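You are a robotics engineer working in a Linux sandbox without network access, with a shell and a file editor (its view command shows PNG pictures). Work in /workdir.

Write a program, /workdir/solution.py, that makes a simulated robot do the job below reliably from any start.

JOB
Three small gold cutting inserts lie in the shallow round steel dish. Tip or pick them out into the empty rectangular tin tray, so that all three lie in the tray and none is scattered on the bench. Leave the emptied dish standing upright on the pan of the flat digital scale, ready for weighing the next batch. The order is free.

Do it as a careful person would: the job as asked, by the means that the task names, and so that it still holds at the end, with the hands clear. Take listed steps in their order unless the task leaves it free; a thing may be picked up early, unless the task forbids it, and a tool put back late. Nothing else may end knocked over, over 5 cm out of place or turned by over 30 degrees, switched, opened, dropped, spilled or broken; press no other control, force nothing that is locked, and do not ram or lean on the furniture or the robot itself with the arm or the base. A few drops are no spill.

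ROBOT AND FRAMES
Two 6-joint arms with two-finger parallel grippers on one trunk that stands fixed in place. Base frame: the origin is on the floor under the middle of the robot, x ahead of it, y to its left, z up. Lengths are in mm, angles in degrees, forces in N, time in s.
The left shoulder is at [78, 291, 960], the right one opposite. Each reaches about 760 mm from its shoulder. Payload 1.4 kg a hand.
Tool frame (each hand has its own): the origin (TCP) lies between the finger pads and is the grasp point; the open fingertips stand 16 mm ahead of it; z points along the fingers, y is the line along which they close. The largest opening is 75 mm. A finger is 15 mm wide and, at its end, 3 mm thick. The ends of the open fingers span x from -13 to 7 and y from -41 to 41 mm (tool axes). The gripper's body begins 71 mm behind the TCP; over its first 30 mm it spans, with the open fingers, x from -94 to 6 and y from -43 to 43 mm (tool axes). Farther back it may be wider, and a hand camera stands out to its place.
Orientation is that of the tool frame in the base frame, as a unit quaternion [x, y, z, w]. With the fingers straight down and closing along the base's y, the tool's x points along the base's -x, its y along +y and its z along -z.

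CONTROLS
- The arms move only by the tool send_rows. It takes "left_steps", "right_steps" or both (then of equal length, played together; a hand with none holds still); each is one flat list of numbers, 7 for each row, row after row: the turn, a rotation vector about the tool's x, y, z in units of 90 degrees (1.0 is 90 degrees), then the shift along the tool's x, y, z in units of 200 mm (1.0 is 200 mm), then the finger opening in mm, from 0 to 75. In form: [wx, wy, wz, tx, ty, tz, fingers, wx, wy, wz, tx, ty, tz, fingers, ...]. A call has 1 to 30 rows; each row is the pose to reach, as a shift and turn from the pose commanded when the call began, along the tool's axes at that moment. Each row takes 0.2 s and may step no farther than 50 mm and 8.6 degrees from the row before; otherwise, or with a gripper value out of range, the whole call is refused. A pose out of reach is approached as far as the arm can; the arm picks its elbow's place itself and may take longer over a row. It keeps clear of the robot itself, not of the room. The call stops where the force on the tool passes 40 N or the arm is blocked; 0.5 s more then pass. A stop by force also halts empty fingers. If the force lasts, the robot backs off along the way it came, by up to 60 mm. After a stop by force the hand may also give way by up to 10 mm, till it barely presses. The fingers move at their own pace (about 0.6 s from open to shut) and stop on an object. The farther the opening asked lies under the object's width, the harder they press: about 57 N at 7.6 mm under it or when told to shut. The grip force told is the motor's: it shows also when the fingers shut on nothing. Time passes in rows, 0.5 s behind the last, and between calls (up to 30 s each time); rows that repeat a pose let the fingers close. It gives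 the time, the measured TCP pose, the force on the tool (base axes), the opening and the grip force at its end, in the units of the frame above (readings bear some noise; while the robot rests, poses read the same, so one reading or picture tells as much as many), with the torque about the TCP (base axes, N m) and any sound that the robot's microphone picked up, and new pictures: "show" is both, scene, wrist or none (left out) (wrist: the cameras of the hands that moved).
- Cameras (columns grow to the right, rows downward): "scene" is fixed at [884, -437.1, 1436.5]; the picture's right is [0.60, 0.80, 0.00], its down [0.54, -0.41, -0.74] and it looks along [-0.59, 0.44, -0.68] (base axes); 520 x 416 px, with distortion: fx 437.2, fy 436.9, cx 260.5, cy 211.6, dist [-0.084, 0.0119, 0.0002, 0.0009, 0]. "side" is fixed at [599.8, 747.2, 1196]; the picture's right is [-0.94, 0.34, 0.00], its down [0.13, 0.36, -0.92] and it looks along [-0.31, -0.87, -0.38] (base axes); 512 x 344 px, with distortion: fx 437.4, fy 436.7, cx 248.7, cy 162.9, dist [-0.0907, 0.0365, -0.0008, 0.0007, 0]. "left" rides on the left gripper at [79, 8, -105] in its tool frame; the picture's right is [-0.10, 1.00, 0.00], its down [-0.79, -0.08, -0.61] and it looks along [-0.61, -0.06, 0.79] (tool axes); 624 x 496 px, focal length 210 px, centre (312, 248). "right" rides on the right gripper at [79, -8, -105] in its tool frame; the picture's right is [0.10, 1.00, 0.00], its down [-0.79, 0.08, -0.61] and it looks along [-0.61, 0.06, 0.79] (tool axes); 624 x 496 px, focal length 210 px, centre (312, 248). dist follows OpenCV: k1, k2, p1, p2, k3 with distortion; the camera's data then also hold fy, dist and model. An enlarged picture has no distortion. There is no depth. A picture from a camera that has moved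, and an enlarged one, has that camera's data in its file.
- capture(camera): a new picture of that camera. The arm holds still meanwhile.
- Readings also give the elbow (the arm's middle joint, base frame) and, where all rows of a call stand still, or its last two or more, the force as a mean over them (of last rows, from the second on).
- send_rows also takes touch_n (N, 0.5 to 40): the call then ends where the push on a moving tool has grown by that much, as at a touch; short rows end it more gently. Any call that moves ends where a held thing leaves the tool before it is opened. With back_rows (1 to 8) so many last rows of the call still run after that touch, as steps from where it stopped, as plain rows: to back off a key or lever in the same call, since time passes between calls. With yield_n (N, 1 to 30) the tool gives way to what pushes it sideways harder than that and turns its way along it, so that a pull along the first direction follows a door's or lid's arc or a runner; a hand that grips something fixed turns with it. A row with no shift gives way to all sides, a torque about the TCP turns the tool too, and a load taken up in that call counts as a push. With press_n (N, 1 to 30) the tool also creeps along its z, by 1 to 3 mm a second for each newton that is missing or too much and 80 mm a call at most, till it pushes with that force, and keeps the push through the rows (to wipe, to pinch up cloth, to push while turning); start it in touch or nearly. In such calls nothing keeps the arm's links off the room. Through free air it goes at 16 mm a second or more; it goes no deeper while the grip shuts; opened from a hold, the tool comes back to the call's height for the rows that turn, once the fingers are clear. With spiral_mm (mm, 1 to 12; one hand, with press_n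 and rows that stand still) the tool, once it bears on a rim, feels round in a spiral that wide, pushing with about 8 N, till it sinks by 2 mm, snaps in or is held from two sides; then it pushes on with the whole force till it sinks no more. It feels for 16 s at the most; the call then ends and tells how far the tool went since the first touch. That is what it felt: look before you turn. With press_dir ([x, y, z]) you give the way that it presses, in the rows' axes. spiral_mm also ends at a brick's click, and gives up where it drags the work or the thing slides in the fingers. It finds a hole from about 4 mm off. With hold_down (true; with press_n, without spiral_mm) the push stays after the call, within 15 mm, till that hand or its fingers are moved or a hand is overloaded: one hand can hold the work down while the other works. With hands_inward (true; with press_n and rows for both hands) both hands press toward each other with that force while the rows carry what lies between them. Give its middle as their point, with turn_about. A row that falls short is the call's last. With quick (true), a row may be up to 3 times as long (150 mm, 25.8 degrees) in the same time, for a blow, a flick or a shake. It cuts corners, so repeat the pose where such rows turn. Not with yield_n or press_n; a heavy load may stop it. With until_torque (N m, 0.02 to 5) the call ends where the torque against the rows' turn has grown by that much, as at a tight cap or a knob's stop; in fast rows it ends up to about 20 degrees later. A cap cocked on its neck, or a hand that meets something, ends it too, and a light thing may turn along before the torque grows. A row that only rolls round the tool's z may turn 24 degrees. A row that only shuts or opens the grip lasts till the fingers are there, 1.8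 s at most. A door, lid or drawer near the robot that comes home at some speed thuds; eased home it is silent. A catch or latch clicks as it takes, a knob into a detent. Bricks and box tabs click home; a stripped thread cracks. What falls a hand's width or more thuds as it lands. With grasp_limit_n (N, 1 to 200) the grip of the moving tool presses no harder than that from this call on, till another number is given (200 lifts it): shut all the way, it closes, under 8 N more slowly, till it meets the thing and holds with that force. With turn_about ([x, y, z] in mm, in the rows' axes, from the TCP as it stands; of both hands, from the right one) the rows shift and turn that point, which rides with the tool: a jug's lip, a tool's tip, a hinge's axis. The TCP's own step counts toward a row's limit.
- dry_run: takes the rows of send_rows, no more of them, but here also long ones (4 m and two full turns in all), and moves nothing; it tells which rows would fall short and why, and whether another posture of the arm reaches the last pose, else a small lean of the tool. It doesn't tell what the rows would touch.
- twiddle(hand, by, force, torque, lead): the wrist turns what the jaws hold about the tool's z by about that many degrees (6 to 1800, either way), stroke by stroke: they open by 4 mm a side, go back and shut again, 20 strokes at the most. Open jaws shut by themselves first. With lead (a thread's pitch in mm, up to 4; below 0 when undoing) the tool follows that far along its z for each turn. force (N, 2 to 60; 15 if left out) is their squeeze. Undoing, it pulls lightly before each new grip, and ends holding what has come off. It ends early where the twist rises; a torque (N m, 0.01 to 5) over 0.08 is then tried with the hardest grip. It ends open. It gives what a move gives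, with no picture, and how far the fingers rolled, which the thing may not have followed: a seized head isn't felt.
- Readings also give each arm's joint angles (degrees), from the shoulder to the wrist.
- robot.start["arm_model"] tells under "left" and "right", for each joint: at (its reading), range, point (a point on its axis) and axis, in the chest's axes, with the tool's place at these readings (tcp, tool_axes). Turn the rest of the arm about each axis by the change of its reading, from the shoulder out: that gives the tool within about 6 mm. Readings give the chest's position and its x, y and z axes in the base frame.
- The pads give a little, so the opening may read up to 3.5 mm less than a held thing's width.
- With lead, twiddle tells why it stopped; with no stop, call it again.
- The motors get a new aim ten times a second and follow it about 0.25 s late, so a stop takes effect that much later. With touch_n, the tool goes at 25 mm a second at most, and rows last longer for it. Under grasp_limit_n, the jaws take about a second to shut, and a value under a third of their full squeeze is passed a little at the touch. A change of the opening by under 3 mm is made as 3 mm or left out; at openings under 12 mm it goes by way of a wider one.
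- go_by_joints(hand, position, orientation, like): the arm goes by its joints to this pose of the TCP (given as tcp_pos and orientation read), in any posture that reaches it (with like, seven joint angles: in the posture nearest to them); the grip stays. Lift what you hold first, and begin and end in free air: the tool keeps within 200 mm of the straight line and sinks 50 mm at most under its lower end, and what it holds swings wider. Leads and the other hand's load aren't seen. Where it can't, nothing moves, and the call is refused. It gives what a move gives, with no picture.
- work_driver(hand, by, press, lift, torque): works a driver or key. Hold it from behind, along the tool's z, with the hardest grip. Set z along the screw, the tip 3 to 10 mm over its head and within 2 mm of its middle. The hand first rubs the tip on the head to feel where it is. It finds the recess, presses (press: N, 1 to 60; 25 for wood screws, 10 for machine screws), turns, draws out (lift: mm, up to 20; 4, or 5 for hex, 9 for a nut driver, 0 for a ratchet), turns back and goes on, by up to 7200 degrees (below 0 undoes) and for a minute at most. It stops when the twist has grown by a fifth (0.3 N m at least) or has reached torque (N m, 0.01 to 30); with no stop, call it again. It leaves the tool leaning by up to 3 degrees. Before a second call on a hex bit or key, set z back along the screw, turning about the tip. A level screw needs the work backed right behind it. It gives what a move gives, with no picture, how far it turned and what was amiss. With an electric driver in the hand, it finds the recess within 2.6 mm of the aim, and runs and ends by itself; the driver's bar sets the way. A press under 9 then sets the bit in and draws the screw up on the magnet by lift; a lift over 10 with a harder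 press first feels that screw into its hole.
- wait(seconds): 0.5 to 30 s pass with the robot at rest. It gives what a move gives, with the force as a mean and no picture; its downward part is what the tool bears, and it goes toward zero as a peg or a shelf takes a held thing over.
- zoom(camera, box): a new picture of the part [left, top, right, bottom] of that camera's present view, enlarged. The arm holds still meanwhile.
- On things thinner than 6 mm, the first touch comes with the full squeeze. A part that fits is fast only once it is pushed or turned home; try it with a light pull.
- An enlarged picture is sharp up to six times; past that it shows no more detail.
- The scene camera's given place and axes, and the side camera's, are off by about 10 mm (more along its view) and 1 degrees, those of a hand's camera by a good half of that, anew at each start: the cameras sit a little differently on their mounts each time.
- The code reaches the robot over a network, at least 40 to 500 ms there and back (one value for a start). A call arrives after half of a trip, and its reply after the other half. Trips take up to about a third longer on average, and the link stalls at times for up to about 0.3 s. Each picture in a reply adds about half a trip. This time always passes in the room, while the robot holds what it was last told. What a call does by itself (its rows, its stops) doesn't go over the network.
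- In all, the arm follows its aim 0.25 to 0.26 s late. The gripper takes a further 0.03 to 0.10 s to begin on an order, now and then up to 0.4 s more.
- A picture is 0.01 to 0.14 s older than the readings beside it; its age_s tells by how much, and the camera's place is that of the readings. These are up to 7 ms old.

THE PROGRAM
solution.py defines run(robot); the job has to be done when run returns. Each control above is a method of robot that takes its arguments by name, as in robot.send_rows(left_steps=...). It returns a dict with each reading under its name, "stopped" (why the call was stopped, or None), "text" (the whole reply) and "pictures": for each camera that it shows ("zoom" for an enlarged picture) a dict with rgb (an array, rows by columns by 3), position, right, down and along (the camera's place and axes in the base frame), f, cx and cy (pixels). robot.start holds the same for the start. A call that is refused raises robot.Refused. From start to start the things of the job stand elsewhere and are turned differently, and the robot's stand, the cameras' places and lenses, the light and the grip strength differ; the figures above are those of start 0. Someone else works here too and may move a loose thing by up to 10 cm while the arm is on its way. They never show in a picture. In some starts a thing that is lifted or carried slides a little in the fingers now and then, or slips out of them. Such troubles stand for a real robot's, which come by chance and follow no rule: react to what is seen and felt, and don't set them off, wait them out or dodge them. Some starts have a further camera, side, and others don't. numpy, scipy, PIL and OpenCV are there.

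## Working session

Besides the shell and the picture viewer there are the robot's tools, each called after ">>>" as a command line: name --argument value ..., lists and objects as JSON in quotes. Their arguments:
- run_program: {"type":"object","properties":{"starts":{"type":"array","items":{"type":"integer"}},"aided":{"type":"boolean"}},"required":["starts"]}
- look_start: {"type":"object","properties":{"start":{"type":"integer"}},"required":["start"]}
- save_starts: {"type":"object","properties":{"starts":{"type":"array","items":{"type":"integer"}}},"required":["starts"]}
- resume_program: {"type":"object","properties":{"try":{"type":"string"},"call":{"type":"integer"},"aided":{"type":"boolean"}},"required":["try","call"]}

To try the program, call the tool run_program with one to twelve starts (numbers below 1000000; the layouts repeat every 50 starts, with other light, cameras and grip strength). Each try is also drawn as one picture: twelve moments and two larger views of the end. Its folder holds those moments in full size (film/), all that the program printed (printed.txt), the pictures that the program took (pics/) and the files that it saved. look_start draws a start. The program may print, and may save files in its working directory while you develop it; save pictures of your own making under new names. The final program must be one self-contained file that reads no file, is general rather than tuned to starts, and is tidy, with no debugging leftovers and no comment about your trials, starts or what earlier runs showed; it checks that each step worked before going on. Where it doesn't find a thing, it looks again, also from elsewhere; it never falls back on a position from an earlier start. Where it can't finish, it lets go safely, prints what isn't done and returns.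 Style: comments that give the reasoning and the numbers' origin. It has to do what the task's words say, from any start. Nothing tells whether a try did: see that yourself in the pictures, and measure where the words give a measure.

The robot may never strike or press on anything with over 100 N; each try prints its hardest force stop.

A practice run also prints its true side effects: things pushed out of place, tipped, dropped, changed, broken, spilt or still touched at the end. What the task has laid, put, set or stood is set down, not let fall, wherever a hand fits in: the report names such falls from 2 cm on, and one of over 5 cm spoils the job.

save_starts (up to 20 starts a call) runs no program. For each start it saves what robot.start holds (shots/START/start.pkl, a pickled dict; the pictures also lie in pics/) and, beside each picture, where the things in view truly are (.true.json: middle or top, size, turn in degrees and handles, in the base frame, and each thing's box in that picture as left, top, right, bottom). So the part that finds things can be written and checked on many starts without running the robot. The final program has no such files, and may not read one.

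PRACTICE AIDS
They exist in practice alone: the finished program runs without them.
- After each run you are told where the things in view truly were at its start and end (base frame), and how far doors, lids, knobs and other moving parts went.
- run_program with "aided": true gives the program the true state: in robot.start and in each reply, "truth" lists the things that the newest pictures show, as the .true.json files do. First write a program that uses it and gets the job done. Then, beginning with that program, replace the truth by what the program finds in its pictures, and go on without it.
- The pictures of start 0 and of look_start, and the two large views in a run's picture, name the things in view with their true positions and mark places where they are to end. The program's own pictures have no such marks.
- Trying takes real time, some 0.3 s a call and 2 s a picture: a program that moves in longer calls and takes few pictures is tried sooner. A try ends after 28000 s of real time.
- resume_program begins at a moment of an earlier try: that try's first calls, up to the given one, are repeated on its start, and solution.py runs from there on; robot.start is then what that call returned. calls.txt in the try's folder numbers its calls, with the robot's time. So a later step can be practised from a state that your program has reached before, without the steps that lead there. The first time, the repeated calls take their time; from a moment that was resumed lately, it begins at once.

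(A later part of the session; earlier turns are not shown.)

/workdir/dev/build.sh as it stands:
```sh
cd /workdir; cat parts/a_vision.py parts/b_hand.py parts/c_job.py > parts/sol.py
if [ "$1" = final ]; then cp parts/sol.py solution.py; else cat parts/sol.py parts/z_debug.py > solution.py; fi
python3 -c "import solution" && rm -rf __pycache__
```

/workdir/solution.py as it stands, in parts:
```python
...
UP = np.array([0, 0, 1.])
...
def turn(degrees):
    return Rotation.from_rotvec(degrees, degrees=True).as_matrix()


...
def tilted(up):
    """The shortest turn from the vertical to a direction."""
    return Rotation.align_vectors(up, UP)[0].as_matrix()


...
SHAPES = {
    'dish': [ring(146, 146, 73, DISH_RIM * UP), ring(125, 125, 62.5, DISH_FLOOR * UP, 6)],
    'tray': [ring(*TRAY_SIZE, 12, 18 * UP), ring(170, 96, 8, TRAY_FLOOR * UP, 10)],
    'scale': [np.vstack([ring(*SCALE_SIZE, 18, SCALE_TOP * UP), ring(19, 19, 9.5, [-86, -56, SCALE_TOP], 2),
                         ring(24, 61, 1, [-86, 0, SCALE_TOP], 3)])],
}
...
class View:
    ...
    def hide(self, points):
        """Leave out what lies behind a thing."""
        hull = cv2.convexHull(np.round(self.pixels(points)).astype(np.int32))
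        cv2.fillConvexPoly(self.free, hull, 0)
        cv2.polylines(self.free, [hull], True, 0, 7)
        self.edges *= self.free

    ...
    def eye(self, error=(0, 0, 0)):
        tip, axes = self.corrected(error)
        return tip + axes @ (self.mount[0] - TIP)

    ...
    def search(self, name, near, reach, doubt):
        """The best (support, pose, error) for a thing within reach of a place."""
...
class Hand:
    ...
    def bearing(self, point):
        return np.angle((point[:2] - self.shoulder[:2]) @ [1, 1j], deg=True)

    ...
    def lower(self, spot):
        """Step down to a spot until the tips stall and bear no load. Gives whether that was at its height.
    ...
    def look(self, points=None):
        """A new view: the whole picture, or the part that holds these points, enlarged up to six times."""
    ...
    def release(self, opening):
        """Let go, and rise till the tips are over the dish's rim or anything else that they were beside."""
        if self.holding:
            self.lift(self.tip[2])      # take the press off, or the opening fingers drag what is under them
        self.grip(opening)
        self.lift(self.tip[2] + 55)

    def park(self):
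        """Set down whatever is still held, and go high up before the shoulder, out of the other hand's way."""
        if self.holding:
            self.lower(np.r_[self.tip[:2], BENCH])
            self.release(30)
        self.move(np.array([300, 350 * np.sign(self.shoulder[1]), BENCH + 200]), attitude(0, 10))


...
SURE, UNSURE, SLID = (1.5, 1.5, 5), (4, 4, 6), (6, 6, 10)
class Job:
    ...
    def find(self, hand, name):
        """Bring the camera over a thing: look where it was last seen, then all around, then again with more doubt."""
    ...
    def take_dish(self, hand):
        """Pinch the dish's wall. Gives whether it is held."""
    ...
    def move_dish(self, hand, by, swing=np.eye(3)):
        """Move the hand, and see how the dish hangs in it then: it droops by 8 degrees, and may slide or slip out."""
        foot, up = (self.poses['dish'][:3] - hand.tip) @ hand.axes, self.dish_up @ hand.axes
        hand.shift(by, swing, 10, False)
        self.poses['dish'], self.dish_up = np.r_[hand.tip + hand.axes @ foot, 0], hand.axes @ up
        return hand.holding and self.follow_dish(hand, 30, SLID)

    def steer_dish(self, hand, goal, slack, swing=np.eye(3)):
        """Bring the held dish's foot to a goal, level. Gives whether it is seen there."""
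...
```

>>> run_program --starts '[13038,15009,8013,9015,10019,11025]' --aided true

```text
start 13038: the program ran to its end; ended at 309 s after 173 calls; force stops 0; side effects: none; picture: runs/016_start13038/film.png
truly, at the start (base frame, mm): carbide turning insert middle [415.0, -48.0, 796.0], turned -90.0 degrees; tin tray top [455.0, -375.0, 783.0], turned -81.0 degrees; carbide turning insert middle [415.0, -92.0, 796.0], turned -90.0 degrees; carbide turning insert middle [454.0, -70.0, 796.0], turned -90.0 degrees; steel parts dish middle [430.0, -70.0, 801.0], turned -90.0 degrees; parts scale pan top [418.0, 130.0, 798.0], turned -90.0 degrees; parts scale tare button middle [314.0, 75.0, 799.0], slid to -0.0 (shut 0.0, open 2.0); parts scale middle [400.0, 130.0, 789.0], turned -90.0 degrees; tin tray middle [455.0, -375.0, 789.0], turned -81.0 degrees; 5 mm twist drill bit middle [575.0, 180.0, 833.0], turned -145.0 degrees; drill stand middle [575.0, 150.0, 800.0], turned -90.0 degrees; 4 mm twist drill bit middle [575.0, 210.0, 827.0], turned 90.0 degrees; centre punch middle [650.0, -280.0, 785.0], turned -22.0 degrees; flat steel bar middle [535.0, 350.0, 782.0], turned -85.0 degrees
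truly, at the end (base frame, mm): carbide turning insert middle [449.0, -378.0, 786.0], turned -150.0 degrees; tin tray top [455.0, -376.0, 783.0], turned -81.0 degrees; carbide turning insert middle [457.0, -407.0, 786.0], turned -154.0 degrees; carbide turning insert middle [446.0, -347.0, 786.0], turned -146.0 degrees; steel parts dish middle [422.0, 126.0, 819.0], turned -71.0 degrees; parts scale pan top [418.0, 130.0, 798.0], turned -90.0 degrees; tin tray middle [455.0, -376.0, 789.0], turned -81.0 degrees; parts scale middle [400.0, 130.0, 789.0], turned -90.0 degrees; flat steel bar middle [535.0, 350.0, 782.0], turned -85.0 degrees; parts scale tare button middle [314.0, 75.0, 799.0], slid to -0.0 (shut 0.0, open 2.0); 4 mm twist drill bit middle [575.0, 210.0, 827.0], turned 90.0 degrees; 5 mm twist drill bit middle [575.0, 180.0, 833.0], turned -145.0 degrees; drill stand middle [575.0, 150.0, 800.0], turned -90.0 degrees; centre punch middle [650.0, -280.0, 785.0], turned -22.0 degrees; cut-off axle rod middle [505.0, -650.0, 786.0], turned -87.0 degrees; cut-off bolt middle [549.0, -648.0, 785.0], turned -70.0 degrees
truly, parts that move: parts scale tare button slides from 0 (shut) to 2 (open) mm: -0 at the start, -0 to -0 on the way, -0 at the end; vice jaw slides from 0 (shut) to 80 (open) mm: 0 at the start, 0 to 0 on the way, 0 at the end; caliper slider slides from 0 (shut) to 140 (open) mm: 0 at the start, 0 to 0 on the way, 0 at the end; left tool rest slides from 0 (shut) to 14 (open) mm: 0 at the start, 0 to 0 on the way, 0 at the end
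calls 173 cpu 21 picks 4 takes 1 stops 0

start 15009: the program ran to its end; ended at 348 s after 238 calls; force stops 0; side effects: none; picture: runs/016_start15009/film.png
truly, at the start (base frame, mm): carbide turning insert middle [465.0, 2.0, 796.0], turned -90.0 degrees; tin tray top [519.0, -295.0, 783.0], turned -53.0 degrees; carbide turning insert middle [465.0, -42.0, 796.0], turned -90.0 degrees; carbide turning insert middle [504.0, -20.0, 796.0], turned -90.0 degrees; steel parts dish middle [480.0, -20.0, 801.0], turned -90.0 degrees; parts scale pan top [468.0, 180.0, 798.0], turned -90.0 degrees; parts scale tare button middle [364.0, 125.0, 799.0], slid to -0.0 (shut 0.0, open 2.0); parts scale middle [450.0, 180.0, 789.0], turned -90.0 degrees; tin tray middle [519.0, -295.0, 789.0], turned -53.0 degrees; 5 mm twist drill bit middle [625.0, 230.0, 833.0], turned -145.0 degrees; drill stand middle [625.0, 200.0, 800.0], turned -90.0 degrees; 4 mm twist drill bit middle [625.0, 260.0, 827.0], turned 90.0 degrees
truly, at the end (base frame, mm): carbide turning insert middle [515.0, -299.0, 786.0], turned -143.0 degrees; tin tray top [520.0, -298.0, 783.0], turned -54.0 degrees; carbide turning insert middle [537.0, -324.0, 786.0], turned -147.0 degrees; carbide turning insert middle [499.0, -273.0, 786.0], turned -141.0 degrees; steel parts dish middle [471.0, 177.0, 819.0], turned -62.0 degrees; parts scale pan top [468.0, 180.0, 798.0], turned -90.0 degrees; parts scale tare button middle [364.0, 125.0, 799.0], slid to -0.0 (shut 0.0, open 2.0); parts scale middle [450.0, 180.0, 789.0], turned -90.0 degrees; tin tray middle [520.0, -298.0, 789.0], turned -54.0 degrees; flat steel bar middle [585.0, 400.0, 782.0], turned -85.0 degrees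; 4 mm twist drill bit middle [625.0, 260.0, 827.0], turned 90.0 degrees; 5 mm twist drill bit middle [625.0, 230.0, 833.0], turned -145.0 degrees; drill stand middle [625.0, 200.0, 800.0], turned -90.0 degrees; cut-off axle rod middle [555.0, -600.0, 786.0], turned -87.0 degrees; cut-off bolt middle [599.0, -598.0, 785.0], turned -70.0 degrees
truly, parts that move: parts scale tare button slides from 0 (shut) to 2 (open) mm: -0 at the start, -0 to -0 on the way, -0 at the end; caliper slider slides from 0 (shut) to 140 (open) mm: 0 at the start, 0 to 0 on the way, 0 at the end; left tool rest slides from 0 (shut) to 14 (open) mm: 0 at the start, 0 to 0 on the way, 0 at the end; left eye shield turns from 0 (shut) to 95 (open) degrees: -0 at the start, -0 to -0 on the way, -0 at the end
calls 238 cpu 25 picks 8 takes 1 stops 0

start 8013: the program ran to its end; ended at 301 s after 173 calls; force stops 0; side effects: none; picture: runs/016_start8013/film.png
truly, at the start (base frame, mm): carbide turning insert middle [515.0, 2.0, 796.0], turned -90.0 degrees; tin tray top [561.0, -264.0, 783.0], turned -151.0 degrees; carbide turning insert middle [515.0, -42.0, 796.0], turned -90.0 degrees; carbide turning insert middle [554.0, -20.0, 796.0], turned -90.0 degrees; steel parts dish middle [530.0, -20.0, 801.0], turned -90.0 degrees; parts scale pan top [518.0, 180.0, 798.0], turned -90.0 degrees; parts scale tare button middle [414.0, 125.0, 799.0], slid to -0.0 (shut 0.0, open 2.0); parts scale middle [500.0, 180.0, 789.0], turned -90.0 degrees; tin tray middle [561.0, -264.0, 789.0], turned -151.0 degrees; 5 mm twist drill bit middle [675.0, 230.0, 833.0], turned -145.0 degrees; drill stand middle [675.0, 200.0, 800.0], turned -90.0 degrees
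truly, at the end (base frame, mm): carbide turning insert middle [585.0, -250.0, 786.0], turned -135.0 degrees; tin tray top [561.0, -264.0, 783.0], turned -151.0 degrees; carbide turning insert middle [561.0, -268.0, 786.0], turned -136.0 degrees; carbide turning insert middle [544.0, -281.0, 786.0], turned -140.0 degrees; steel parts dish middle [522.0, 183.0, 819.0], turned -65.0 degrees; parts scale pan top [518.0, 180.0, 798.0], turned -90.0 degrees; parts scale tare button middle [414.0, 125.0, 799.0], slid to -0.0 (shut 0.0, open 2.0); parts scale middle [500.0, 180.0, 789.0], turned -90.0 degrees; tin tray middle [561.0, -264.0, 789.0], turned -151.0 degrees; flat steel bar middle [635.0, 400.0, 782.0], turned -85.0 degrees; 4 mm twist drill bit middle [675.0, 260.0, 827.0], turned 90.0 degrees; 5 mm twist drill bit middle [675.0, 230.0, 833.0], turned -145.0 degrees; cut-off axle rod middle [605.0, -600.0, 786.0], turned -87.0 degrees; drill stand middle [675.0, 200.0, 800.0], turned -90.0 degrees
truly, parts that move: parts scale tare button slides from 0 (shut) to 2 (open) mm: -0 at the start, -0 to -0 on the way, -0 at the end; caliper slider slides from 0 (shut) to 140 (open) mm: 0 at the start, 0 to 0 on the way, 0 at the end; left tool rest slides from 0 (shut) to 14 (open) mm: 0 at the start, 0 to 0 on the way, 0 at the end; left eye shield turns from 0 (shut) to 95 (open) degrees: -0 at the start, -0 to -0 on the way, -0 at the end; left tool rest knob turns from 0 (shut) to 90 (open) degrees: 0 at the start, 0 to 0 on the way, 0 at the end
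calls 173 cpu 21 picks 3 takes 2 stops 0

start 9015: the program ran to its end; ended at 349 s after 184 calls; force stops 0; side effects: none; picture: runs/016_start9015/film.png
truly, at the start (base frame, mm): carbide turning insert middle [465.0, -48.0, 796.0], turned -90.0 degrees; tin tray top [484.0, -377.0, 783.0], turned -5.0 degrees; carbide turning insert middle [465.0, -92.0, 796.0], turned -90.0 degrees; carbide turning insert middle [504.0, -70.0, 796.0], turned -90.0 degrees; steel parts dish middle [480.0, -70.0, 801.0], turned -90.0 degrees; parts scale pan top [468.0, 130.0, 798.0], turned -90.0 degrees; parts scale tare button middle [364.0, 75.0, 799.0], slid to -0.0 (shut 0.0, open 2.0); parts scale middle [450.0, 130.0, 789.0], turned -90.0 degrees; tin tray middle [484.0, -377.0, 789.0], turned -5.0 degrees; 5 mm twist drill bit middle [625.0, 180.0, 833.0], turned -145.0 degrees; drill stand middle [625.0, 150.0, 800.0], turned -90.0 degrees; centre punch middle [700.0, -281.0, 785.0], turned -22.0 degrees; 4 mm twist drill bit middle [625.0, 210.0, 827.0], turned 90.0 degrees
truly, at the end (base frame, mm): carbide turning insert middle [471.0, -379.0, 786.0], turned -156.0 degrees; tin tray top [484.0, -378.0, 783.0], turned -5.0 degrees; carbide turning insert middle [489.0, -380.0, 786.0], turned -154.0 degrees; carbide turning insert middle [439.0, -377.0, 786.0], turned -156.0 degrees; steel parts dish middle [472.0, 134.0, 819.0], turned -69.0 degrees; parts scale pan top [468.0, 130.0, 798.0], turned -90.0 degrees; tin tray middle [484.0, -378.0, 789.0], turned -5.0 degrees; parts scale middle [450.0, 130.0, 789.0], turned -90.0 degrees; parts scale tare button middle [364.0, 75.0, 799.0], slid to -0.0 (shut 0.0, open 2.0);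 flat steel bar middle [585.0, 350.0, 782.0], turned -85.0 degrees; 4 mm twist drill bit middle [625.0, 210.0, 827.0], turned 90.0 degrees; 5 mm twist drill bit middle [625.0, 180.0, 833.0], turned -145.0 degrees; vice jaw middle [285.0, 750.0, 850.0], slid to 0.0 (shut 0.0, open 80.0); drill stand middle [625.0, 150.0, 800.0], turned -90.0 degrees; vice screw bar middle [210.0, 750.0, 826.0], turned to 0.0 degrees (shut 0.0, open 200.0)
truly, parts that move: parts scale tare button slides from 0 (shut) to 2 (open) mm: -0 at the start, -0 to -0 on the way, -0 at the end; vice jaw slides from 0 (shut) to 80 (open) mm: 0 at the start, 0 to 0 on the way, 0 at the end; vice screw bar turns from 0 (shut) to 200 (open) degrees: 0 at the start, 0 to 0 on the way, 0 at the end; caliper slider slides from 0 (shut) to 140 (open) mm: 0 at the start, 0 to 0 on the way, 0 at the end; left tool rest slides from 0 (shut) to 14 (open) mm: 0 at the start, 0 to 0 on the way, 0 at the end
calls 184 cpu 21 picks 3 takes 2 stops 0

start 10019: the program ran to its end; ended at 210 s after 144 calls; force stops 0; side effects: none; picture: runs/016_start10019/film.png
truly, at the start (base frame, mm): carbide turning insert middle [515.0, -48.0, 796.0], turned -90.0 degrees; tin tray top [418.0, -270.0, 783.0], turned 54.0 degrees; carbide turning insert middle [515.0, -92.0, 796.0], turned -90.0 degrees; carbide turning insert middle [554.0, -70.0, 796.0], turned -90.0 degrees; steel parts dish middle [530.0, -70.0, 801.0], turned -90.0 degrees; parts scale pan top [518.0, 130.0, 798.0], turned -90.0 degrees; tin tray middle [418.0, -270.0, 789.0], turned 54.0 degrees; parts scale tare button middle [414.0, 75.0, 799.0], slid to -0.0 (shut 0.0, open 2.0); parts scale middle [500.0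, 130.0, 789.0], turned -90.0 degrees
truly, at the end (base frame, mm): carbide turning insert middle [397.0, -295.0, 786.0], turned -141.0 degrees; tin tray top [418.0, -270.0, 783.0], turned 54.0 degrees; carbide turning insert middle [415.0, -272.0, 786.0], turned -136.0 degrees; carbide turning insert middle [434.0, -246.0, 786.0], turned -133.0 degrees; steel parts dish middle [504.0, 304.0, 801.0], turned -63.0 degrees; parts scale pan top [518.0, 130.0, 798.0], turned -90.0 degrees; tin tray middle [418.0, -270.0, 789.0], turned 54.0 degrees; parts scale tare button middle [414.0, 75.0, 799.0], slid to -0.0 (shut 0.0, open 2.0); parts scale middle [500.0, 130.0, 789.0], turned -90.0 degrees; flat steel bar middle [635.0, 350.0, 782.0], turned -85.0 degrees; vice jaw middle [335.0, 750.0, 850.0], slid to 0.0 (shut 0.0, open 80.0); 4 mm twist drill bit middle [675.0, 210.0, 827.0], turned 90.0 degrees; 5 mm twist drill bit middle [675.0, 180.0, 833.0], turned -145.0 degrees
truly, parts that move: parts scale tare button slides from 0 (shut) to 2 (open) mm: -0 at the start, -0 to -0 on the way, -0 at the end; vice jaw slides from 0 (shut) to 80 (open) mm: 0 at the start, 0 to 0 on the way, 0 at the end; vice screw bar turns from 0 (shut) to 200 (open) degrees: 0 at the start, 0 to 0 on the way, 0 at the end; caliper slider slides from 0 (shut) to 140 (open) mm: 0 at the start, 0 to 0 on the way, 0 at the end
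calls 144 cpu 19 picks 3 takes 1 stops 0

start 11025: the program ran to its end; ended at 200 s after 142 calls; force stops 1, the hardest at 40 N; side effects: none; picture: runs/016_start11025/film.png
truly, at the start (base frame, mm): carbide turning insert middle [465.0, 52.0, 796.0], turned -90.0 degrees; tin tray top [459.0, -256.0, 783.0], turned 61.0 degrees; carbide turning insert middle [465.0, 8.0, 796.0], turned -90.0 degrees; carbide turning insert middle [504.0, 30.0, 796.0], turned -90.0 degrees; steel parts dish middle [480.0, 30.0, 801.0], turned -90.0 degrees; parts scale pan top [468.0, 230.0, 798.0], turned -90.0 degrees; parts scale tare button middle [364.0, 175.0, 799.0], slid to -0.0 (shut 0.0, open 2.0); parts scale middle [450.0, 230.0, 789.0], turned -90.0 degrees; tin tray middle [459.0, -256.0, 789.0], turned 61.0 degrees; 5 mm twist drill bit middle [625.0, 280.0, 833.0], turned -145.0 degrees; drill stand middle [625.0, 250.0, 800.0], turned -90.0 degrees; 4 mm twist drill bit middle [625.0, 310.0, 827.0], turned 90.0 degrees
truly, at the end (base frame, mm): carbide turning insert middle [474.0, -231.0, 786.0], turned -129.0 degrees; tin tray top [459.0, -257.0, 783.0], turned 61.0 degrees; carbide turning insert middle [456.0, -260.0, 786.0], turned -133.0 degrees; carbide turning insert middle [433.0, -279.0, 786.0], turned -135.0 degrees; steel parts dish middle [373.0, 216.0, 820.0], turned -82.0 degrees; parts scale pan top [468.0, 230.0, 798.0], turned -90.0 degrees; parts scale tare button middle [364.0, 175.0, 798.0], slid to 1.0 (shut 0.0, open 2.0); parts scale middle [450.0, 230.0, 789.0], turned -90.0 degrees; tin tray middle [459.0, -257.0, 789.0], turned 61.0 degrees; flat steel bar middle [585.0, 450.0, 782.0], turned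 -85.0 degrees; 4 mm twist drill bit middle [625.0, 310.0, 827.0], turned 90.0 degrees; 5 mm twist drill bit middle [625.0, 280.0, 833.0], turned -145.0 degrees; cut-off axle rod middle [555.0, -550.0, 786.0], turned -87.0 degrees; drill stand middle [625.0, 250.0, 800.0], turned -90.0 degrees; cut-off bolt middle [599.0, -548.0, 785.0], turned -70.0 degrees
truly, parts that move: parts scale tare button slides from 0 (shut) to 2 (open) mm: -0 at the start, -0 to 1 on the way, 1 at the end; caliper slider slides from 0 (shut) to 140 (open) mm: 0 at the start, 0 to 0 on the way, 0 at the end
calls 142 cpu 18 picks 3 takes 1 stops 1
```

```bash
cd /workdir; for r in 10019 11025; do sed -n '/FAULT/,$p' runs/016_start$r/out.txt | cut -c1-230 | grep -v 'shift \[.*-3. \]' | grep -v 'search dish'; echo ====; done
```

```text
FAULT scale belief
> carry_to_pan l
#116 shift [ 0.  0. 35.] R 10 False -> True tip [561.4  -5.1 830.8] press -2.8 w 4.2 rise 4.9 lean 37 elb 63 
#117 see_dish -> True foot [523.1 -54.6 789.8] up [-1.9 -6.6] 
> steer_dish l [529.9 -64.  816. ] 25
#118 shift [ 8.  -5.1 18.9] R 10 False -> True tip [566.7  -5.5 839. ] press -15.6 w 4.0 rise 4.9 lean 39 elb 59 
#119 see_dish -> True foot [527.1 -59.3 801.7] up [ 0.2 -3. ] 
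#120 shift [ 2.6 -2.8 11.6] R 10 False -> True tip [565.8  -7.2 839.6] press -22.2 w 4.0 rise 4.9 lean 40 elb 61 
#121 see_dish -> True foot [526.4 -62.4 805.8] up [ 1.1 -0.5] 
#122 shift [ 2.8 -1.3 10.5] R 10 False -> True tip [572.2  -9.8 854.2] press -23.2 w 4.0 rise 4.9 lean 42 elb 59 
#123 see_dish -> True foot [534.  -65.2 820.6] up [-0.6  0.3] 
#123 steer_dish l [529.9 -64.  816. ] 25 -> True  
> steer_dish l [543.2 207.3 816. ] 25 R
#124 shift [-19.5 283.8  -4.7] R 10 False -> True tip [547.1 269.1 856.3] press -15.3 w 4.0 rise 4.9 lean 41 elb 101 
#125 see_dish -> True foot [536.9 203.2 823.4] up [0.  0.1] 
#126 shift [ 6.4  4.  -7.2] R 10 False -> True tip [553.6 272.4 851.8] press -12.2 w 4.0 rise 4.9 lean 42 elb 100 
#127 see_dish -> True foot [543.5 206.5 819. ] up [-0.4  0.5] 
#127 steer_dish l [543.2 207.3 816. ] 25 R -> True  
#128 search scale [569.6 196.2 780.    8.5] 130 (1.50,1.50,5) -> (0.47,[521.4 307.7 780.  184.4],[-0.4  0.1 -3.4])  [L51]
> steer_dish l [503.5 306.3 811. ] 8
#129 shift [-39.8  99.6  -7.5] R 10 False -> True tip [511.7 370.6 839.5] press -10.3 w 4.0 rise 1.5 lean 41 elb 104 
#130 see_dish -> True foot [502.2 304.8 806.9] up [-0.2  0.3] 
#130 steer_dish l [503.5 306.3 811. ] 8 -> True  
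#130 carry_to_pan l -> True  
#133 shift [-0. -0. -3.] -> True tip [513.4 373.2 830.5] press -11.2 w 4.0 rise 1.5 lean 41 elb 104 
#137 lower [513.  372.1 830.6] -> False tip [512.4 372.3 818. ] press -11.4 w 4.0 rise 1.5 lean 41 elb 104 
#138 shift [0. 0. 0.] -> True tip [512.7 372.4 818.3] press -11.2 w 4.0 rise 1.5 lean 41 elb 104 
#139 grip 36 -> None tip [517.7 369.5 822.9] press -8.6 w 35.9 rise 1.5 lean 42 elb 104 
#140 shift [ 0.   0.  46.4] -> True tip [523.2 370.9 879.3] press -2.1 w 35.9 rise 1.5 lean 46 elb 103 
> find l dish
#141 move [ 370.2  303.3 1000. ] R 60 -> True tip [ 370.4  302.3 1003.7] press 1.3 w 59.8 rise 1.5 lean 21 elb 96 
#142 see_dish -> True foot [492.3 297.3 787.4] up [2.8 0.3] 
#142 find l dish -> [492.3 297.3 787.4   0. ]  
#143 search scale [521.4 307.7 780.  184.4] 130 (1.50,1.50,5) -> (0.43,[450.7 295.8 780.  178.1],[ 0.1  0.2 -0.5])  [L59]
#144 move [300. 350. 980.] R -> True tip [299.3 349.6 980.2] press 0.8 w 59.8 rise 1.5 lean 10 elb 105 
====
FAULT scale belief
> carry_to_pan l
#118 shift [ 0.  0. 35.] R 10 False -> True tip [502.   99.2 828.4] press -16.8 w 4.3 rise 5.7 lean 19 elb 67 
#119 see_dish -> True foot [470.6  48.5 793.3] up [-1.5 -9. ] 
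> steer_dish l [479.7  35.6 816. ] 25
#120 shift [10.  -8.1 13.5] R 10 False -> True tip [513.3  94.1 845. ] press -14.6 w 4.3 rise 5.7 lean 26 elb 63 
#121 see_dish -> True foot [482.4  39.3 818.5] up [ 0.1 -1.1] 
#121 steer_dish l [479.7  35.6 816. ] 25 -> True  
> steer_dish l [328.9 227.7 816. ] 25 R
#122 shift [-171.2  195.5   -3.5] R 10 False -> True tip [343.7 287.9 851.1] press -6.3 w 3.5 rise 5.7 lean 28 elb 128 
#123 see_dish -> True foot [329.3 225.8 823.5] up [-2.3 -0.2] 
#124 shift [ 0.7  1.9 -8.4] R 10 False -> True tip [343.6 289.6 842.6] press -6.7 w 3.4 rise 5.7 lean 26 elb 126 
#125 see_dish -> True foot [328.2 227.  815.9] up [0.3 0.3] 
#125 steer_dish l [328.9 227.7 816. ] 25 R -> True  
#126 search scale [354.4 215.9 780.    0.2] 130 (1.50,1.50,5) -> (0.35,[386.5 207.7 780.  274.1],[-0.  -0.1  0.3])  [L49]
> steer_dish l [372.4 215.9 811. ] 8
#127 shift [ 44.1 -11.2  -4.6] R 10 False -> True tip [387.7 276.7 837.6] press -5.6 w 3.4 rise 5.7 lean 27 elb 118 
#128 see_dish -> True foot [372.4 213.7 811. ] up [-0.4  1. ] 
#128 steer_dish l [372.4 215.9 811. ] 8 -> True  
#128 carry_to_pan l -> True  
#129 shift [-0.1  2.3 -7. ] -> True tip [388.5 279.6 831.5] press -6.4 w 3.4 rise 5.7 lean 26 elb 117 
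#131 shift [-0. -0. -3.] -> True tip [388.4 279.4 830.7] press -2.2 w 3.4 rise 5.7 lean 26 elb 117 
#132 shift [-0. -0. -3.] -> True tip [388.7 278.8 830.2] press -1.8 w 3.4 rise 5.7 lean 26 elb 117 
#133 shift [-0.  0. -3.] -> True tip [388.8 278.4 830. ] press 1.1 w 3.4 rise 5.7 lean 26 elb 117 
#134 shift [-0.  0. -3.] -> True tip [389.2 278.4 829.8] press 2.0 w 3.4 rise 5.7 lean 27 elb 116 
#135 shift [-0.  0. -3.] -> True tip [389.4 278.2 829.7] press 5.0 w 3.4 rise 5.7 lean 27 elb 116 
#135 lower [387.7 279.  824.6] -> True tip [389.4 278.2 829.7] press 5.0 w 3.4 rise 5.7 lean 27 elb 116 
#136 shift [0. 0. 5.] -> True tip [389.5 278.  830.1] press 1.1 w 3.4 rise 5.7 lean 27 elb 116 
#137 grip 36 -> None tip [393.8 276.6 830.2] press 1.4 w 36.4 rise 5.7 lean 27 elb 116 
#138 shift [ 0.   0.  56.4] -> True tip [394.5 274.  883.2] press -1.5 w 36.4 rise 5.7 lean 31 elb 116 
> find l dish
#139 move [ 281.7  238.8 1000. ] R 60 -> True tip [ 281.6  239.3 1000.4] press -1.4 w 60.5 rise 5.7 lean 10 elb 103 
#140 see_dish -> True foot [368.4 218.3 801.7] up [-0.9  0.8] 
#140 find l dish -> [368.4 218.3 801.7   0. ]  
#141 search scale [354.4 215.9 780.    0.2] 130 (1.50,1.50,5) -> (0.42,[402.1 234.8 780.  180.1],[ 0.  -0.   0.1])  [L57]
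#142 move [300. 350. 980.] R -> True tip [300.  349.5 979.7] press -2.1 w 60.5 rise 5.7 lean 9 elb 104 
====
```

```bash
cd /workdir; grep -h -B2 -A2 '!!TEXT' runs/016_start11025/out.txt | cut -c1-400; python3 dev/lv.py a 016_start10019:51,59 016_start11025:49,57 013_start726:50 013_start573:50
```

```text
#116 search dish [0. 0. 0. 0.] 30 (1.50,1.50,5) -> (0.74,[-0.3  1.8  0.  -8. ],[-0.2  0.1 -2.1])  [L44]
#116 see_dish -> True foot [479.7  35.6 784.5] up [-0.5  0.5] 
!!TEXT stopped in row 1 (left hand): the force on the tool passed its limit at 40 N (the readings are from after the stop); the commanded pose is now the measured one ['t: 163.6', "left joints allow a turn about the tool's z of: [120.0, -120.0]", 'stops so far: 1, the hardest at 40 N', 'stopped in row 1 (left hand): the force on the tool passed its limit at 40 N (the readings are from after the st
#117 grip 0 -> None tip [509.5  92.  812.6] press 0.0 w 6.1 rise 5.7 lean 23 elb 71 
#117 take_dish l -> True  
```

View /workdir/view/a.png

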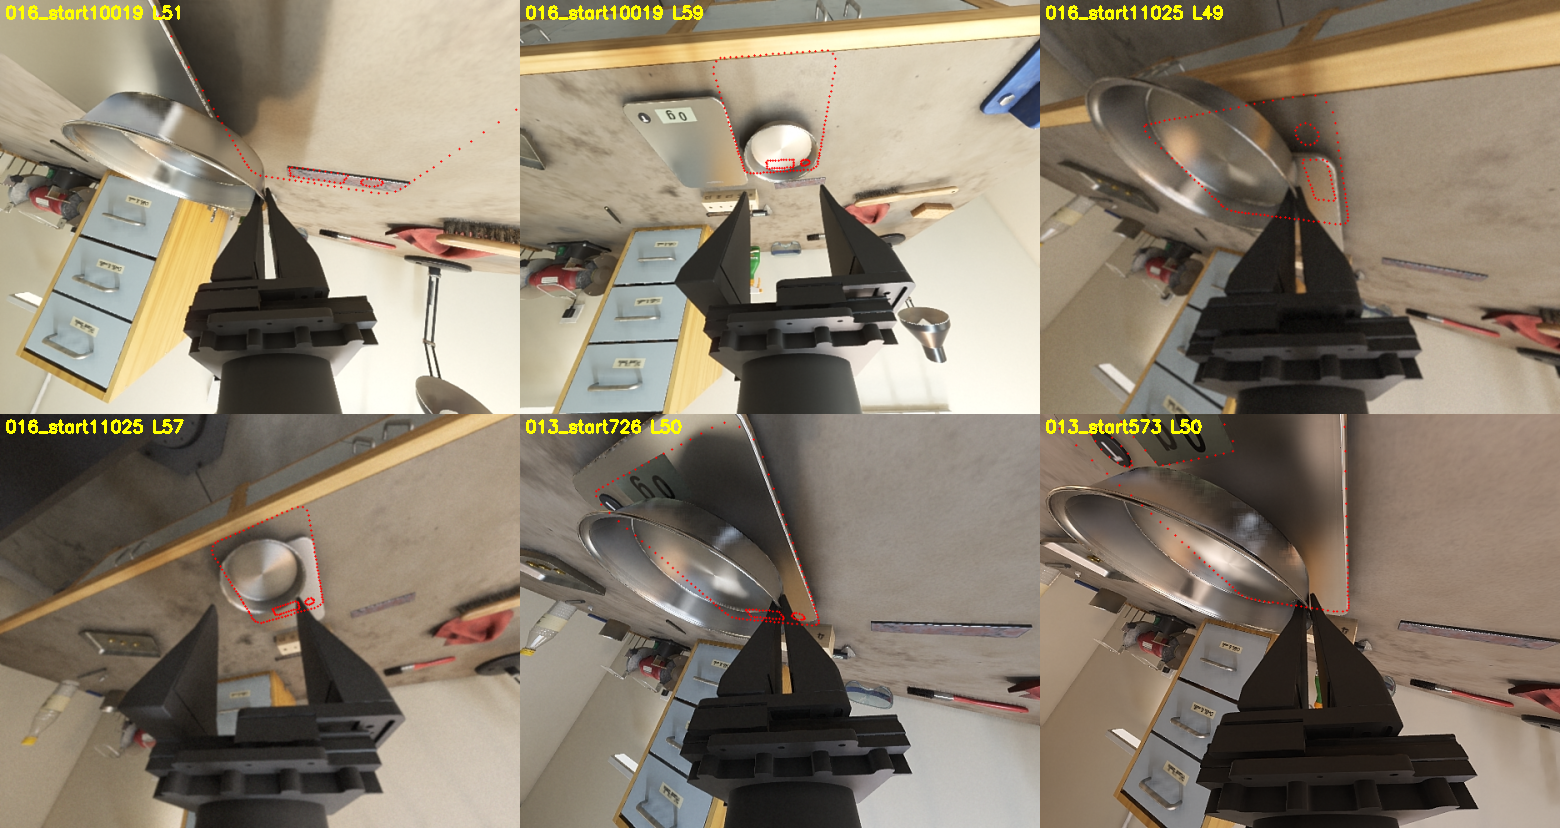

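```bash
cd /workdir; cat > dev/exp2.py <<'E'


def _run(robot):
    job = Job(robot); h = job.left
    job.right.park(); job.find(h, 'dish'); job.find(h, 'scale')
    s0 = job.poses['scale'].copy()
    job.take_dish(h); job.dish_lifted = True; start = job.poses['dish']; height = 816
    job.move_dish(h, 35 * UP); job.steer_dish(h, np.r_[start[:2], height], 25)
    pan = job.pan(); way = h.bearing(pan); swing = turn((way - h.bearing(start)) * UP)
    for dx, dy in ((0, -160), (0, -120), (-50, -120), (50, -120), (0, -80), (-45, 0)):
        job.steer_dish(h, np.r_[pan[:2] + [dx, dy], height], 25, swing); swing = np.eye(3)
        v = h.look(); v.hide(np.vstack(SHAPES['dish'])[:, 0] @ tilted(job.dish_up).T + job.poses['dish'][:3])
        r = v.search('scale', s0, 130, SURE)
        print('VANT', dx, dy, '%.2f' % r[0], r[1] - s0, r[2])
    job.steer_dish(h, np.r_[pan[:2], height - 5], 8)
    h.lower(h.tip + pan - job.poses['dish'][:3]); h.release(36); h.park()
E
sh dev/build.sh; cat dev/exp2.py >> solution.py; python3 -c "import solution"; rm -rf __pycache__
```

```text
(no output)
```

>>> run_program --starts '[214,726,573,420,11025,10019]' --aided true

```text
start 214: the program ran to its end; ended at 68 s after 50 calls; force stops 0; side effects: none; picture: runs/017_start214/film.png
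truly, at the start (base frame, mm): carbide turning insert middle [415.0, 52.0, 796.0], turned -90.0 degrees; tin tray top [467.0, -207.0, 783.0], turned -119.0 degrees; carbide turning insert middle [415.0, 8.0, 796.0], turned -90.0 degrees; carbide turning insert middle [454.0, 30.0, 796.0], turned -90.0 degrees; steel parts dish middle [430.0, 30.0, 801.0], turned -90.0 degrees; parts scale pan top [418.0, 230.0, 798.0], turned -90.0 degrees; parts scale tare button middle [314.0, 175.0, 799.0], slid to -0.0 (shut 0.0, open 2.0); parts scale middle [400.0, 230.0, 789.0], turned -90.0 degrees; tin tray middle [467.0, -207.0, 789.0], turned -119.0 degrees; 5 mm twist drill bit middle [575.0, 280.0, 833.0], turned -145.0 degrees; drill stand middle [575.0, 250.0, 800.0], turned -90.0 degrees; 4 mm twist drill bit middle [575.0, 310.0, 827.0], turned 90.0 degrees; flat steel bar middle [535.0, 450.0, 782.0], turned -85.0 degrees; digital caliper middle [670.0, 245.0, 784.0], turned -90.0 degrees
truly, at the end (base frame, mm): carbide turning insert middle [401.0, 231.0, 814.0], turned -61.0 degrees; tin tray top [467.0, -207.0, 783.0], turned -119.0 degrees; carbide turning insert middle [422.0, 193.0, 814.0], turned -61.0 degrees; carbide turning insert middle [445.0, 230.0, 814.0], turned -62.0 degrees; steel parts dish middle [424.0, 219.0, 819.0], turned -61.0 degrees; parts scale pan top [418.0, 230.0, 798.0], turned -90.0 degrees; parts scale middle [400.0, 230.0, 789.0], turned -90.0 degrees; parts scale tare button middle [314.0, 175.0, 799.0], slid to -0.0 (shut 0.0, open 2.0); tin tray middle [467.0, -207.0, 789.0], turned -119.0 degrees; 4 mm twist drill bit middle [575.0, 310.0, 827.0], turned 90.0 degrees; 5 mm twist drill bit middle [575.0, 280.0, 833.0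], turned -145.0 degrees; flat steel bar middle [535.0, 450.0, 782.0], turned -85.0 degrees; drill stand middle [575.0, 250.0, 800.0], turned -90.0 degrees; cut-off axle rod middle [505.0, -550.0, 786.0], turned -87.0 degrees; cut-off bolt middle [549.0, -548.0, 785.0], turned -70.0 degrees; centre punch middle [650.0, -180.0, 785.0], turned -22.0 degrees
truly, parts that move: parts scale tare button slides from 0 (shut) to 2 (open) mm: -0 at the start, -0 to -0 on the way, -0 at the end; caliper slider slides from 0 (shut) to 140 (open) mm: 0 at the start, 0 to 0 on the way, 0 at the end
calls 50 cpu 9 picks 0 takes 1 stops 0

start 726: the program ran to its end; ended at 77 s after 44 calls; force stops 0; side effects: none; picture: runs/017_start726/film.png
truly, at the start (base frame, mm): carbide turning insert middle [465.0, -48.0, 796.0], turned -90.0 degrees; tin tray top [416.0, -340.0, 783.0], turned 70.0 degrees; carbide turning insert middle [465.0, -92.0, 796.0], turned -90.0 degrees; carbide turning insert middle [504.0, -70.0, 796.0], turned -90.0 degrees; steel parts dish middle [480.0, -70.0, 801.0], turned -90.0 degrees; parts scale pan top [468.0, 130.0, 798.0], turned -90.0 degrees; parts scale tare button middle [364.0, 75.0, 799.0], slid to -0.0 (shut 0.0, open 2.0); parts scale middle [450.0, 130.0, 789.0], turned -90.0 degrees; tin tray middle [416.0, -340.0, 789.0], turned 70.0 degrees; 5 mm twist drill bit middle [625.0, 180.0, 833.0], turned -145.0 degrees; 4 mm twist drill bit middle [625.0, 210.0, 827.0], turned 90.0 degrees; drill stand middle [625.0, 150.0, 800.0], turned -90.0 degrees; centre punch middle [700.0, -281.0, 785.0], turned -22.0 degrees; flat steel bar middle [585.0, 350.0, 782.0], turned -85.0 degrees
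truly, at the end (base frame, mm): carbide turning insert middle [448.0, -26.0, 796.0], turned -84.0 degrees; tin tray top [416.0, -340.0, 783.0], turned 70.0 degrees; carbide turning insert middle [457.0, -63.0, 796.0], turned -73.0 degrees; carbide turning insert middle [495.0, -34.0, 796.0], turned -65.0 degrees; steel parts dish middle [469.0, -32.0, 801.0], turned -78.0 degrees; parts scale pan top [468.0, 130.0, 798.0], turned -90.0 degrees; tin tray middle [416.0, -340.0, 789.0], turned 70.0 degrees; parts scale middle [450.0, 130.0, 789.0], turned -90.0 degrees; parts scale tare button middle [364.0, 75.0, 799.0], slid to -0.0 (shut 0.0, open 2.0); flat steel bar middle [585.0, 350.0, 782.0], turned -85.0 degrees; 4 mm twist drill bit middle [625.0, 210.0, 827.0], turned 90.0 degrees; 5 mm twist drill bit middle [625.0, 180.0, 833.0], turned -145.0 degrees; vice jaw middle [285.0, 750.0, 850.0], slid to 0.0 (shut 0.0, open 80.0); drill stand middle [625.0, 150.0, 800.0], turned -90.0 degrees; vice screw bar middle [210.0, 750.0, 826.0], turned to 0.0 degrees (shut 0.0, open 200.0)
truly, parts that move: parts scale tare button slides from 0 (shut) to 2 (open) mm: -0 at the start, -0 to -0 on the way, -0 at the end; caliper slider slides from 0 (shut) to 140 (open) mm: 0 at the start, 0 to 0 on the way, 0 at the end; vice jaw slides from 0 (shut) to 80 (open) mm: 0 at the start, 0 to 0 on the way, 0 at the end; vice screw bar turns from 0 (shut) to 200 (open) degrees: 0 at the start, 0 to 0 on the way, 0 at the end
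calls 44 cpu 6 picks 0 takes 1 stops 1

start 573: the program ran to its end; ended at 94 s after 60 calls; force stops 0; side effects: none; picture: runs/017_start573/film.png
truly, at the start (base frame, mm): carbide turning insert middle [515.0, -48.0, 796.0], turned -90.0 degrees; tin tray top [554.0, -277.0, 783.0], turned -90.0 degrees; carbide turning insert middle [515.0, -92.0, 796.0], turned -90.0 degrees; carbide turning insert middle [554.0, -70.0, 796.0], turned -90.0 degrees; steel parts dish middle [530.0, -70.0, 801.0], turned -90.0 degrees; parts scale pan top [518.0, 130.0, 798.0], turned -90.0 degrees; parts scale tare button middle [414.0, 75.0, 799.0], slid to -0.0 (shut 0.0, open 2.0); parts scale middle [500.0, 130.0, 789.0], turned -90.0 degrees; tin tray middle [554.0, -277.0, 789.0], turned -90.0 degrees; 5 mm twist drill bit middle [675.0, 180.0, 833.0], turned -145.0 degrees; 4 mm twist drill bit middle [675.0, 210.0, 827.0], turned 90.0 degrees; drill stand middle [675.0, 150.0, 800.0], turned -90.0 degrees; flat steel bar middle [635.0, 350.0, 782.0], turned -85.0 degrees
truly, at the end (base frame, mm): carbide turning insert middle [506.0, 135.0, 814.0], turned -77.0 degrees; tin tray top [554.0, -277.0, 783.0], turned -90.0 degrees; carbide turning insert middle [516.0, 92.0, 814.0], turned -77.0 degrees; carbide turning insert middle [547.0, 122.0, 814.0], turned -77.0 degrees; steel parts dish middle [525.0, 116.0, 819.0], turned -78.0 degrees; parts scale pan top [518.0, 130.0, 798.0], turned -90.0 degrees; tin tray middle [554.0, -277.0, 789.0], turned -90.0 degrees; parts scale tare button middle [414.0, 75.0, 799.0], slid to -0.0 (shut 0.0, open 2.0); parts scale middle [500.0, 130.0, 789.0], turned -90.0 degrees; flat steel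 bar middle [635.0, 350.0, 782.0], turned -85.0 degrees; vice jaw middle [335.0, 750.0, 850.0], slid to 0.0 (shut 0.0, open 80.0); vice screw bar middle [260.0, 750.0, 826.0], turned to 0.0 degrees (shut 0.0, open 200.0); 4 mm twist drill bit middle [675.0, 210.0, 827.0], turned 90.0 degrees; 5 mm twist drill bit middle [675.0, 180.0, 833.0], turned -145.0 degrees
truly, parts that move: parts scale tare button slides from 0 (shut) to 2 (open) mm: -0 at the start, -0 to -0 on the way, -0 at the end; caliper slider slides from 0 (shut) to 140 (open) mm: 0 at the start, 0 to 0 on the way, 0 at the end; vice jaw slides from 0 (shut) to 80 (open) mm: 0 at the start, 0 to 0 on the way, 0 at the end; vice screw bar turns from 0 (shut) to 200 (open) degrees: 0 at the start, 0 to 0 on the way, 0 at the end
calls 60 cpu 11 picks 0 takes 1 stops 0

start 420: the program ran to its end; ended at 82 s after 59 calls; force stops 0; side effects: none; picture: runs/017_start420/film.png
truly, at the start (base frame, mm): carbide turning insert middle [515.0, -48.0, 796.0], turned -90.0 degrees; tin tray top [555.0, -278.0, 783.0], turned -146.0 degrees; carbide turning insert middle [515.0, -92.0, 796.0], turned -90.0 degrees; carbide turning insert middle [554.0, -70.0, 796.0], turned -90.0 degrees; steel parts dish middle [530.0, -70.0, 801.0], turned -90.0 degrees; parts scale pan top [518.0, 130.0, 798.0], turned -90.0 degrees; parts scale tare button middle [414.0, 75.0, 799.0], slid to -0.0 (shut 0.0, open 2.0); parts scale middle [500.0, 130.0, 789.0], turned -90.0 degrees; tin tray middle [555.0, -278.0, 789.0], turned -146.0 degrees; 5 mm twist drill bit middle [675.0, 180.0, 833.0], turned -145.0 degrees; 4 mm twist drill bit middle [675.0, 210.0, 827.0], turned 90.0 degrees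; drill stand middle [675.0, 150.0, 800.0], turned -90.0 degrees; flat steel bar middle [635.0, 350.0, 782.0], turned -85.0 degrees
truly, at the end (base frame, mm): carbide turning insert middle [507.0, 133.0, 814.0], turned -78.0 degrees; tin tray top [555.0, -278.0, 783.0], turned -146.0 degrees; carbide turning insert middle [515.0, 91.0, 814.0], turned -78.0 degrees; carbide turning insert middle [546.0, 120.0, 814.0], turned -78.0 degrees; steel parts dish middle [525.0, 115.0, 819.0], turned -78.0 degrees; parts scale pan top [518.0, 130.0, 798.0], turned -90.0 degrees; tin tray middle [555.0, -278.0, 789.0], turned -146.0 degrees; parts scale tare button middle [414.0, 75.0, 799.0], slid to -0.0 (shut 0.0, open 2.0); parts scale middle [500.0, 130.0, 789.0], turned -90.0 degrees; flat steel bar middle [635.0, 350.0, 782.0], turned -85.0 degrees; vice jaw middle [335.0, 750.0, 850.0], slid to 0.0 (shut 0.0, open 80.0); 4 mm twist drill bit middle [675.0, 210.0, 827.0], turned 90.0 degrees; vice screw bar middle [260.0, 750.0, 826.0], turned to 0.0 degrees (shut 0.0, open 200.0); 5 mm twist drill bit middle [675.0, 180.0, 833.0], turned -145.0 degrees
truly, parts that move: parts scale tare button slides from 0 (shut) to 2 (open) mm: -0 at the start, -0 to -0 on the way, -0 at the end; caliper slider slides from 0 (shut) to 140 (open) mm: 0 at the start, 0 to 0 on the way, 0 at the end; vice jaw slides from 0 (shut) to 80 (open) mm: 0 at the start, 0 to 0 on the way, 0 at the end; vice screw bar turns from 0 (shut) to 200 (open) degrees: 0 at the start, 0 to 0 on the way, 0 at the end
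calls 59 cpu 10 picks 0 takes 1 stops 0

start 11025: the program ran to its end; ended at 63 s after 48 calls; force stops 0; side effects: none; picture: runs/017_start11025/film.png
truly, at the start (base frame, mm): carbide turning insert middle [465.0, 52.0, 796.0], turned -90.0 degrees; tin tray top [459.0, -256.0, 783.0], turned 61.0 degrees; carbide turning insert middle [465.0, 8.0, 796.0], turned -90.0 degrees; carbide turning insert middle [504.0, 30.0, 796.0], turned -90.0 degrees; steel parts dish middle [480.0, 30.0, 801.0], turned -90.0 degrees; parts scale pan top [468.0, 230.0, 798.0], turned -90.0 degrees; parts scale tare button middle [364.0, 175.0, 799.0], slid to -0.0 (shut 0.0, open 2.0); parts scale middle [450.0, 230.0, 789.0], turned -90.0 degrees; tin tray middle [459.0, -256.0, 789.0], turned 61.0 degrees; 5 mm twist drill bit middle [625.0, 280.0, 833.0], turned -145.0 degrees; drill stand middle [625.0, 250.0, 800.0], turned -90.0 degrees; 4 mm twist drill bit middle [625.0, 310.0, 827.0], turned 90.0 degrees
truly, at the end (base frame, mm): carbide turning insert middle [447.0, 251.0, 814.0], turned -68.0 degrees; tin tray top [459.0, -256.0, 783.0], turned 61.0 degrees; carbide turning insert middle [463.0, 210.0, 814.0], turned -68.0 degrees; carbide turning insert middle [492.0, 244.0, 814.0], turned -68.0 degrees; steel parts dish middle [469.0, 236.0, 819.0], turned -68.0 degrees; parts scale pan top [468.0, 230.0, 798.0], turned -90.0 degrees; parts scale tare button middle [364.0, 175.0, 799.0], slid to -0.0 (shut 0.0, open 2.0); parts scale middle [450.0, 230.0, 789.0], turned -90.0 degrees; tin tray middle [459.0, -256.0, 789.0], turned 61.0 degrees; flat steel bar middle [585.0, 450.0, 782.0], turned -85.0 degrees; 4 mm twist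 drill bit middle [625.0, 310.0, 827.0], turned 90.0 degrees; 5 mm twist drill bit middle [625.0, 280.0, 833.0], turned -145.0 degrees; cut-off axle rod middle [555.0, -550.0, 786.0], turned -87.0 degrees; drill stand middle [625.0, 250.0, 800.0], turned -90.0 degrees; cut-off bolt middle [599.0, -548.0, 785.0], turned -70.0 degrees
truly, parts that move: parts scale tare button slides from 0 (shut) to 2 (open) mm: -0 at the start, -0 to -0 on the way, -0 at the end; caliper slider slides from 0 (shut) to 140 (open) mm: 0 at the start, 0 to 0 on the way, 0 at the end
calls 48 cpu 8 picks 0 takes 1 stops 0

start 10019: the program ran to its end; ended at 77 s after 58 calls; force stops 0; side effects: none; picture: runs/017_start10019/film.png
truly, at the start (base frame, mm): carbide turning insert middle [515.0, -48.0, 796.0], turned -90.0 degrees; tin tray top [418.0, -270.0, 783.0], turned 54.0 degrees; carbide turning insert middle [515.0, -92.0, 796.0], turned -90.0 degrees; carbide turning insert middle [554.0, -70.0, 796.0], turned -90.0 degrees; steel parts dish middle [530.0, -70.0, 801.0], turned -90.0 degrees; parts scale pan top [518.0, 130.0, 798.0], turned -90.0 degrees; tin tray middle [418.0, -270.0, 789.0], turned 54.0 degrees; parts scale tare button middle [414.0, 75.0, 799.0], slid to -0.0 (shut 0.0, open 2.0); parts scale middle [500.0, 130.0, 789.0], turned -90.0 degrees
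truly, at the end (base frame, mm): carbide turning insert middle [503.0, 140.0, 814.0], turned -79.0 degrees; tin tray top [418.0, -270.0, 783.0], turned 54.0 degrees; carbide turning insert middle [511.0, 97.0, 814.0], turned -79.0 degrees; carbide turning insert middle [545.0, 125.0, 814.0], turned -80.0 degrees; steel parts dish middle [522.0, 122.0, 819.0], turned -80.0 degrees; parts scale pan top [518.0, 130.0, 798.0], turned -90.0 degrees; tin tray middle [418.0, -270.0, 789.0], turned 54.0 degrees; parts scale tare button middle [414.0, 75.0, 799.0], slid to -0.0 (shut 0.0, open 2.0); parts scale middle [500.0, 130.0, 789.0], turned -90.0 degrees; flat steel bar middle [635.0, 350.0, 782.0], turned -85.0 degrees; vice jaw middle [335.0, 750.0, 850.0], slid to 0.0 (shut 0.0, open 80.0); 4 mm twist drill bit middle [675.0, 210.0, 827.0], turned 90.0 degrees; 5 mm twist drill bit middle [675.0, 180.0, 833.0], turned -145.0 degrees
truly, parts that move: parts scale tare button slides from 0 (shut) to 2 (open) mm: -0 at the start, -0 to -0 on the way, -0 at the end; caliper slider slides from 0 (shut) to 140 (open) mm: 0 at the start, 0 to 0 on the way, 0 at the end; vice jaw slides from 0 (shut) to 80 (open) mm: 0 at the start, 0 to 0 on the way, 0 at the end
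calls 58 cpu 10 picks 0 takes 1 stops 0
```

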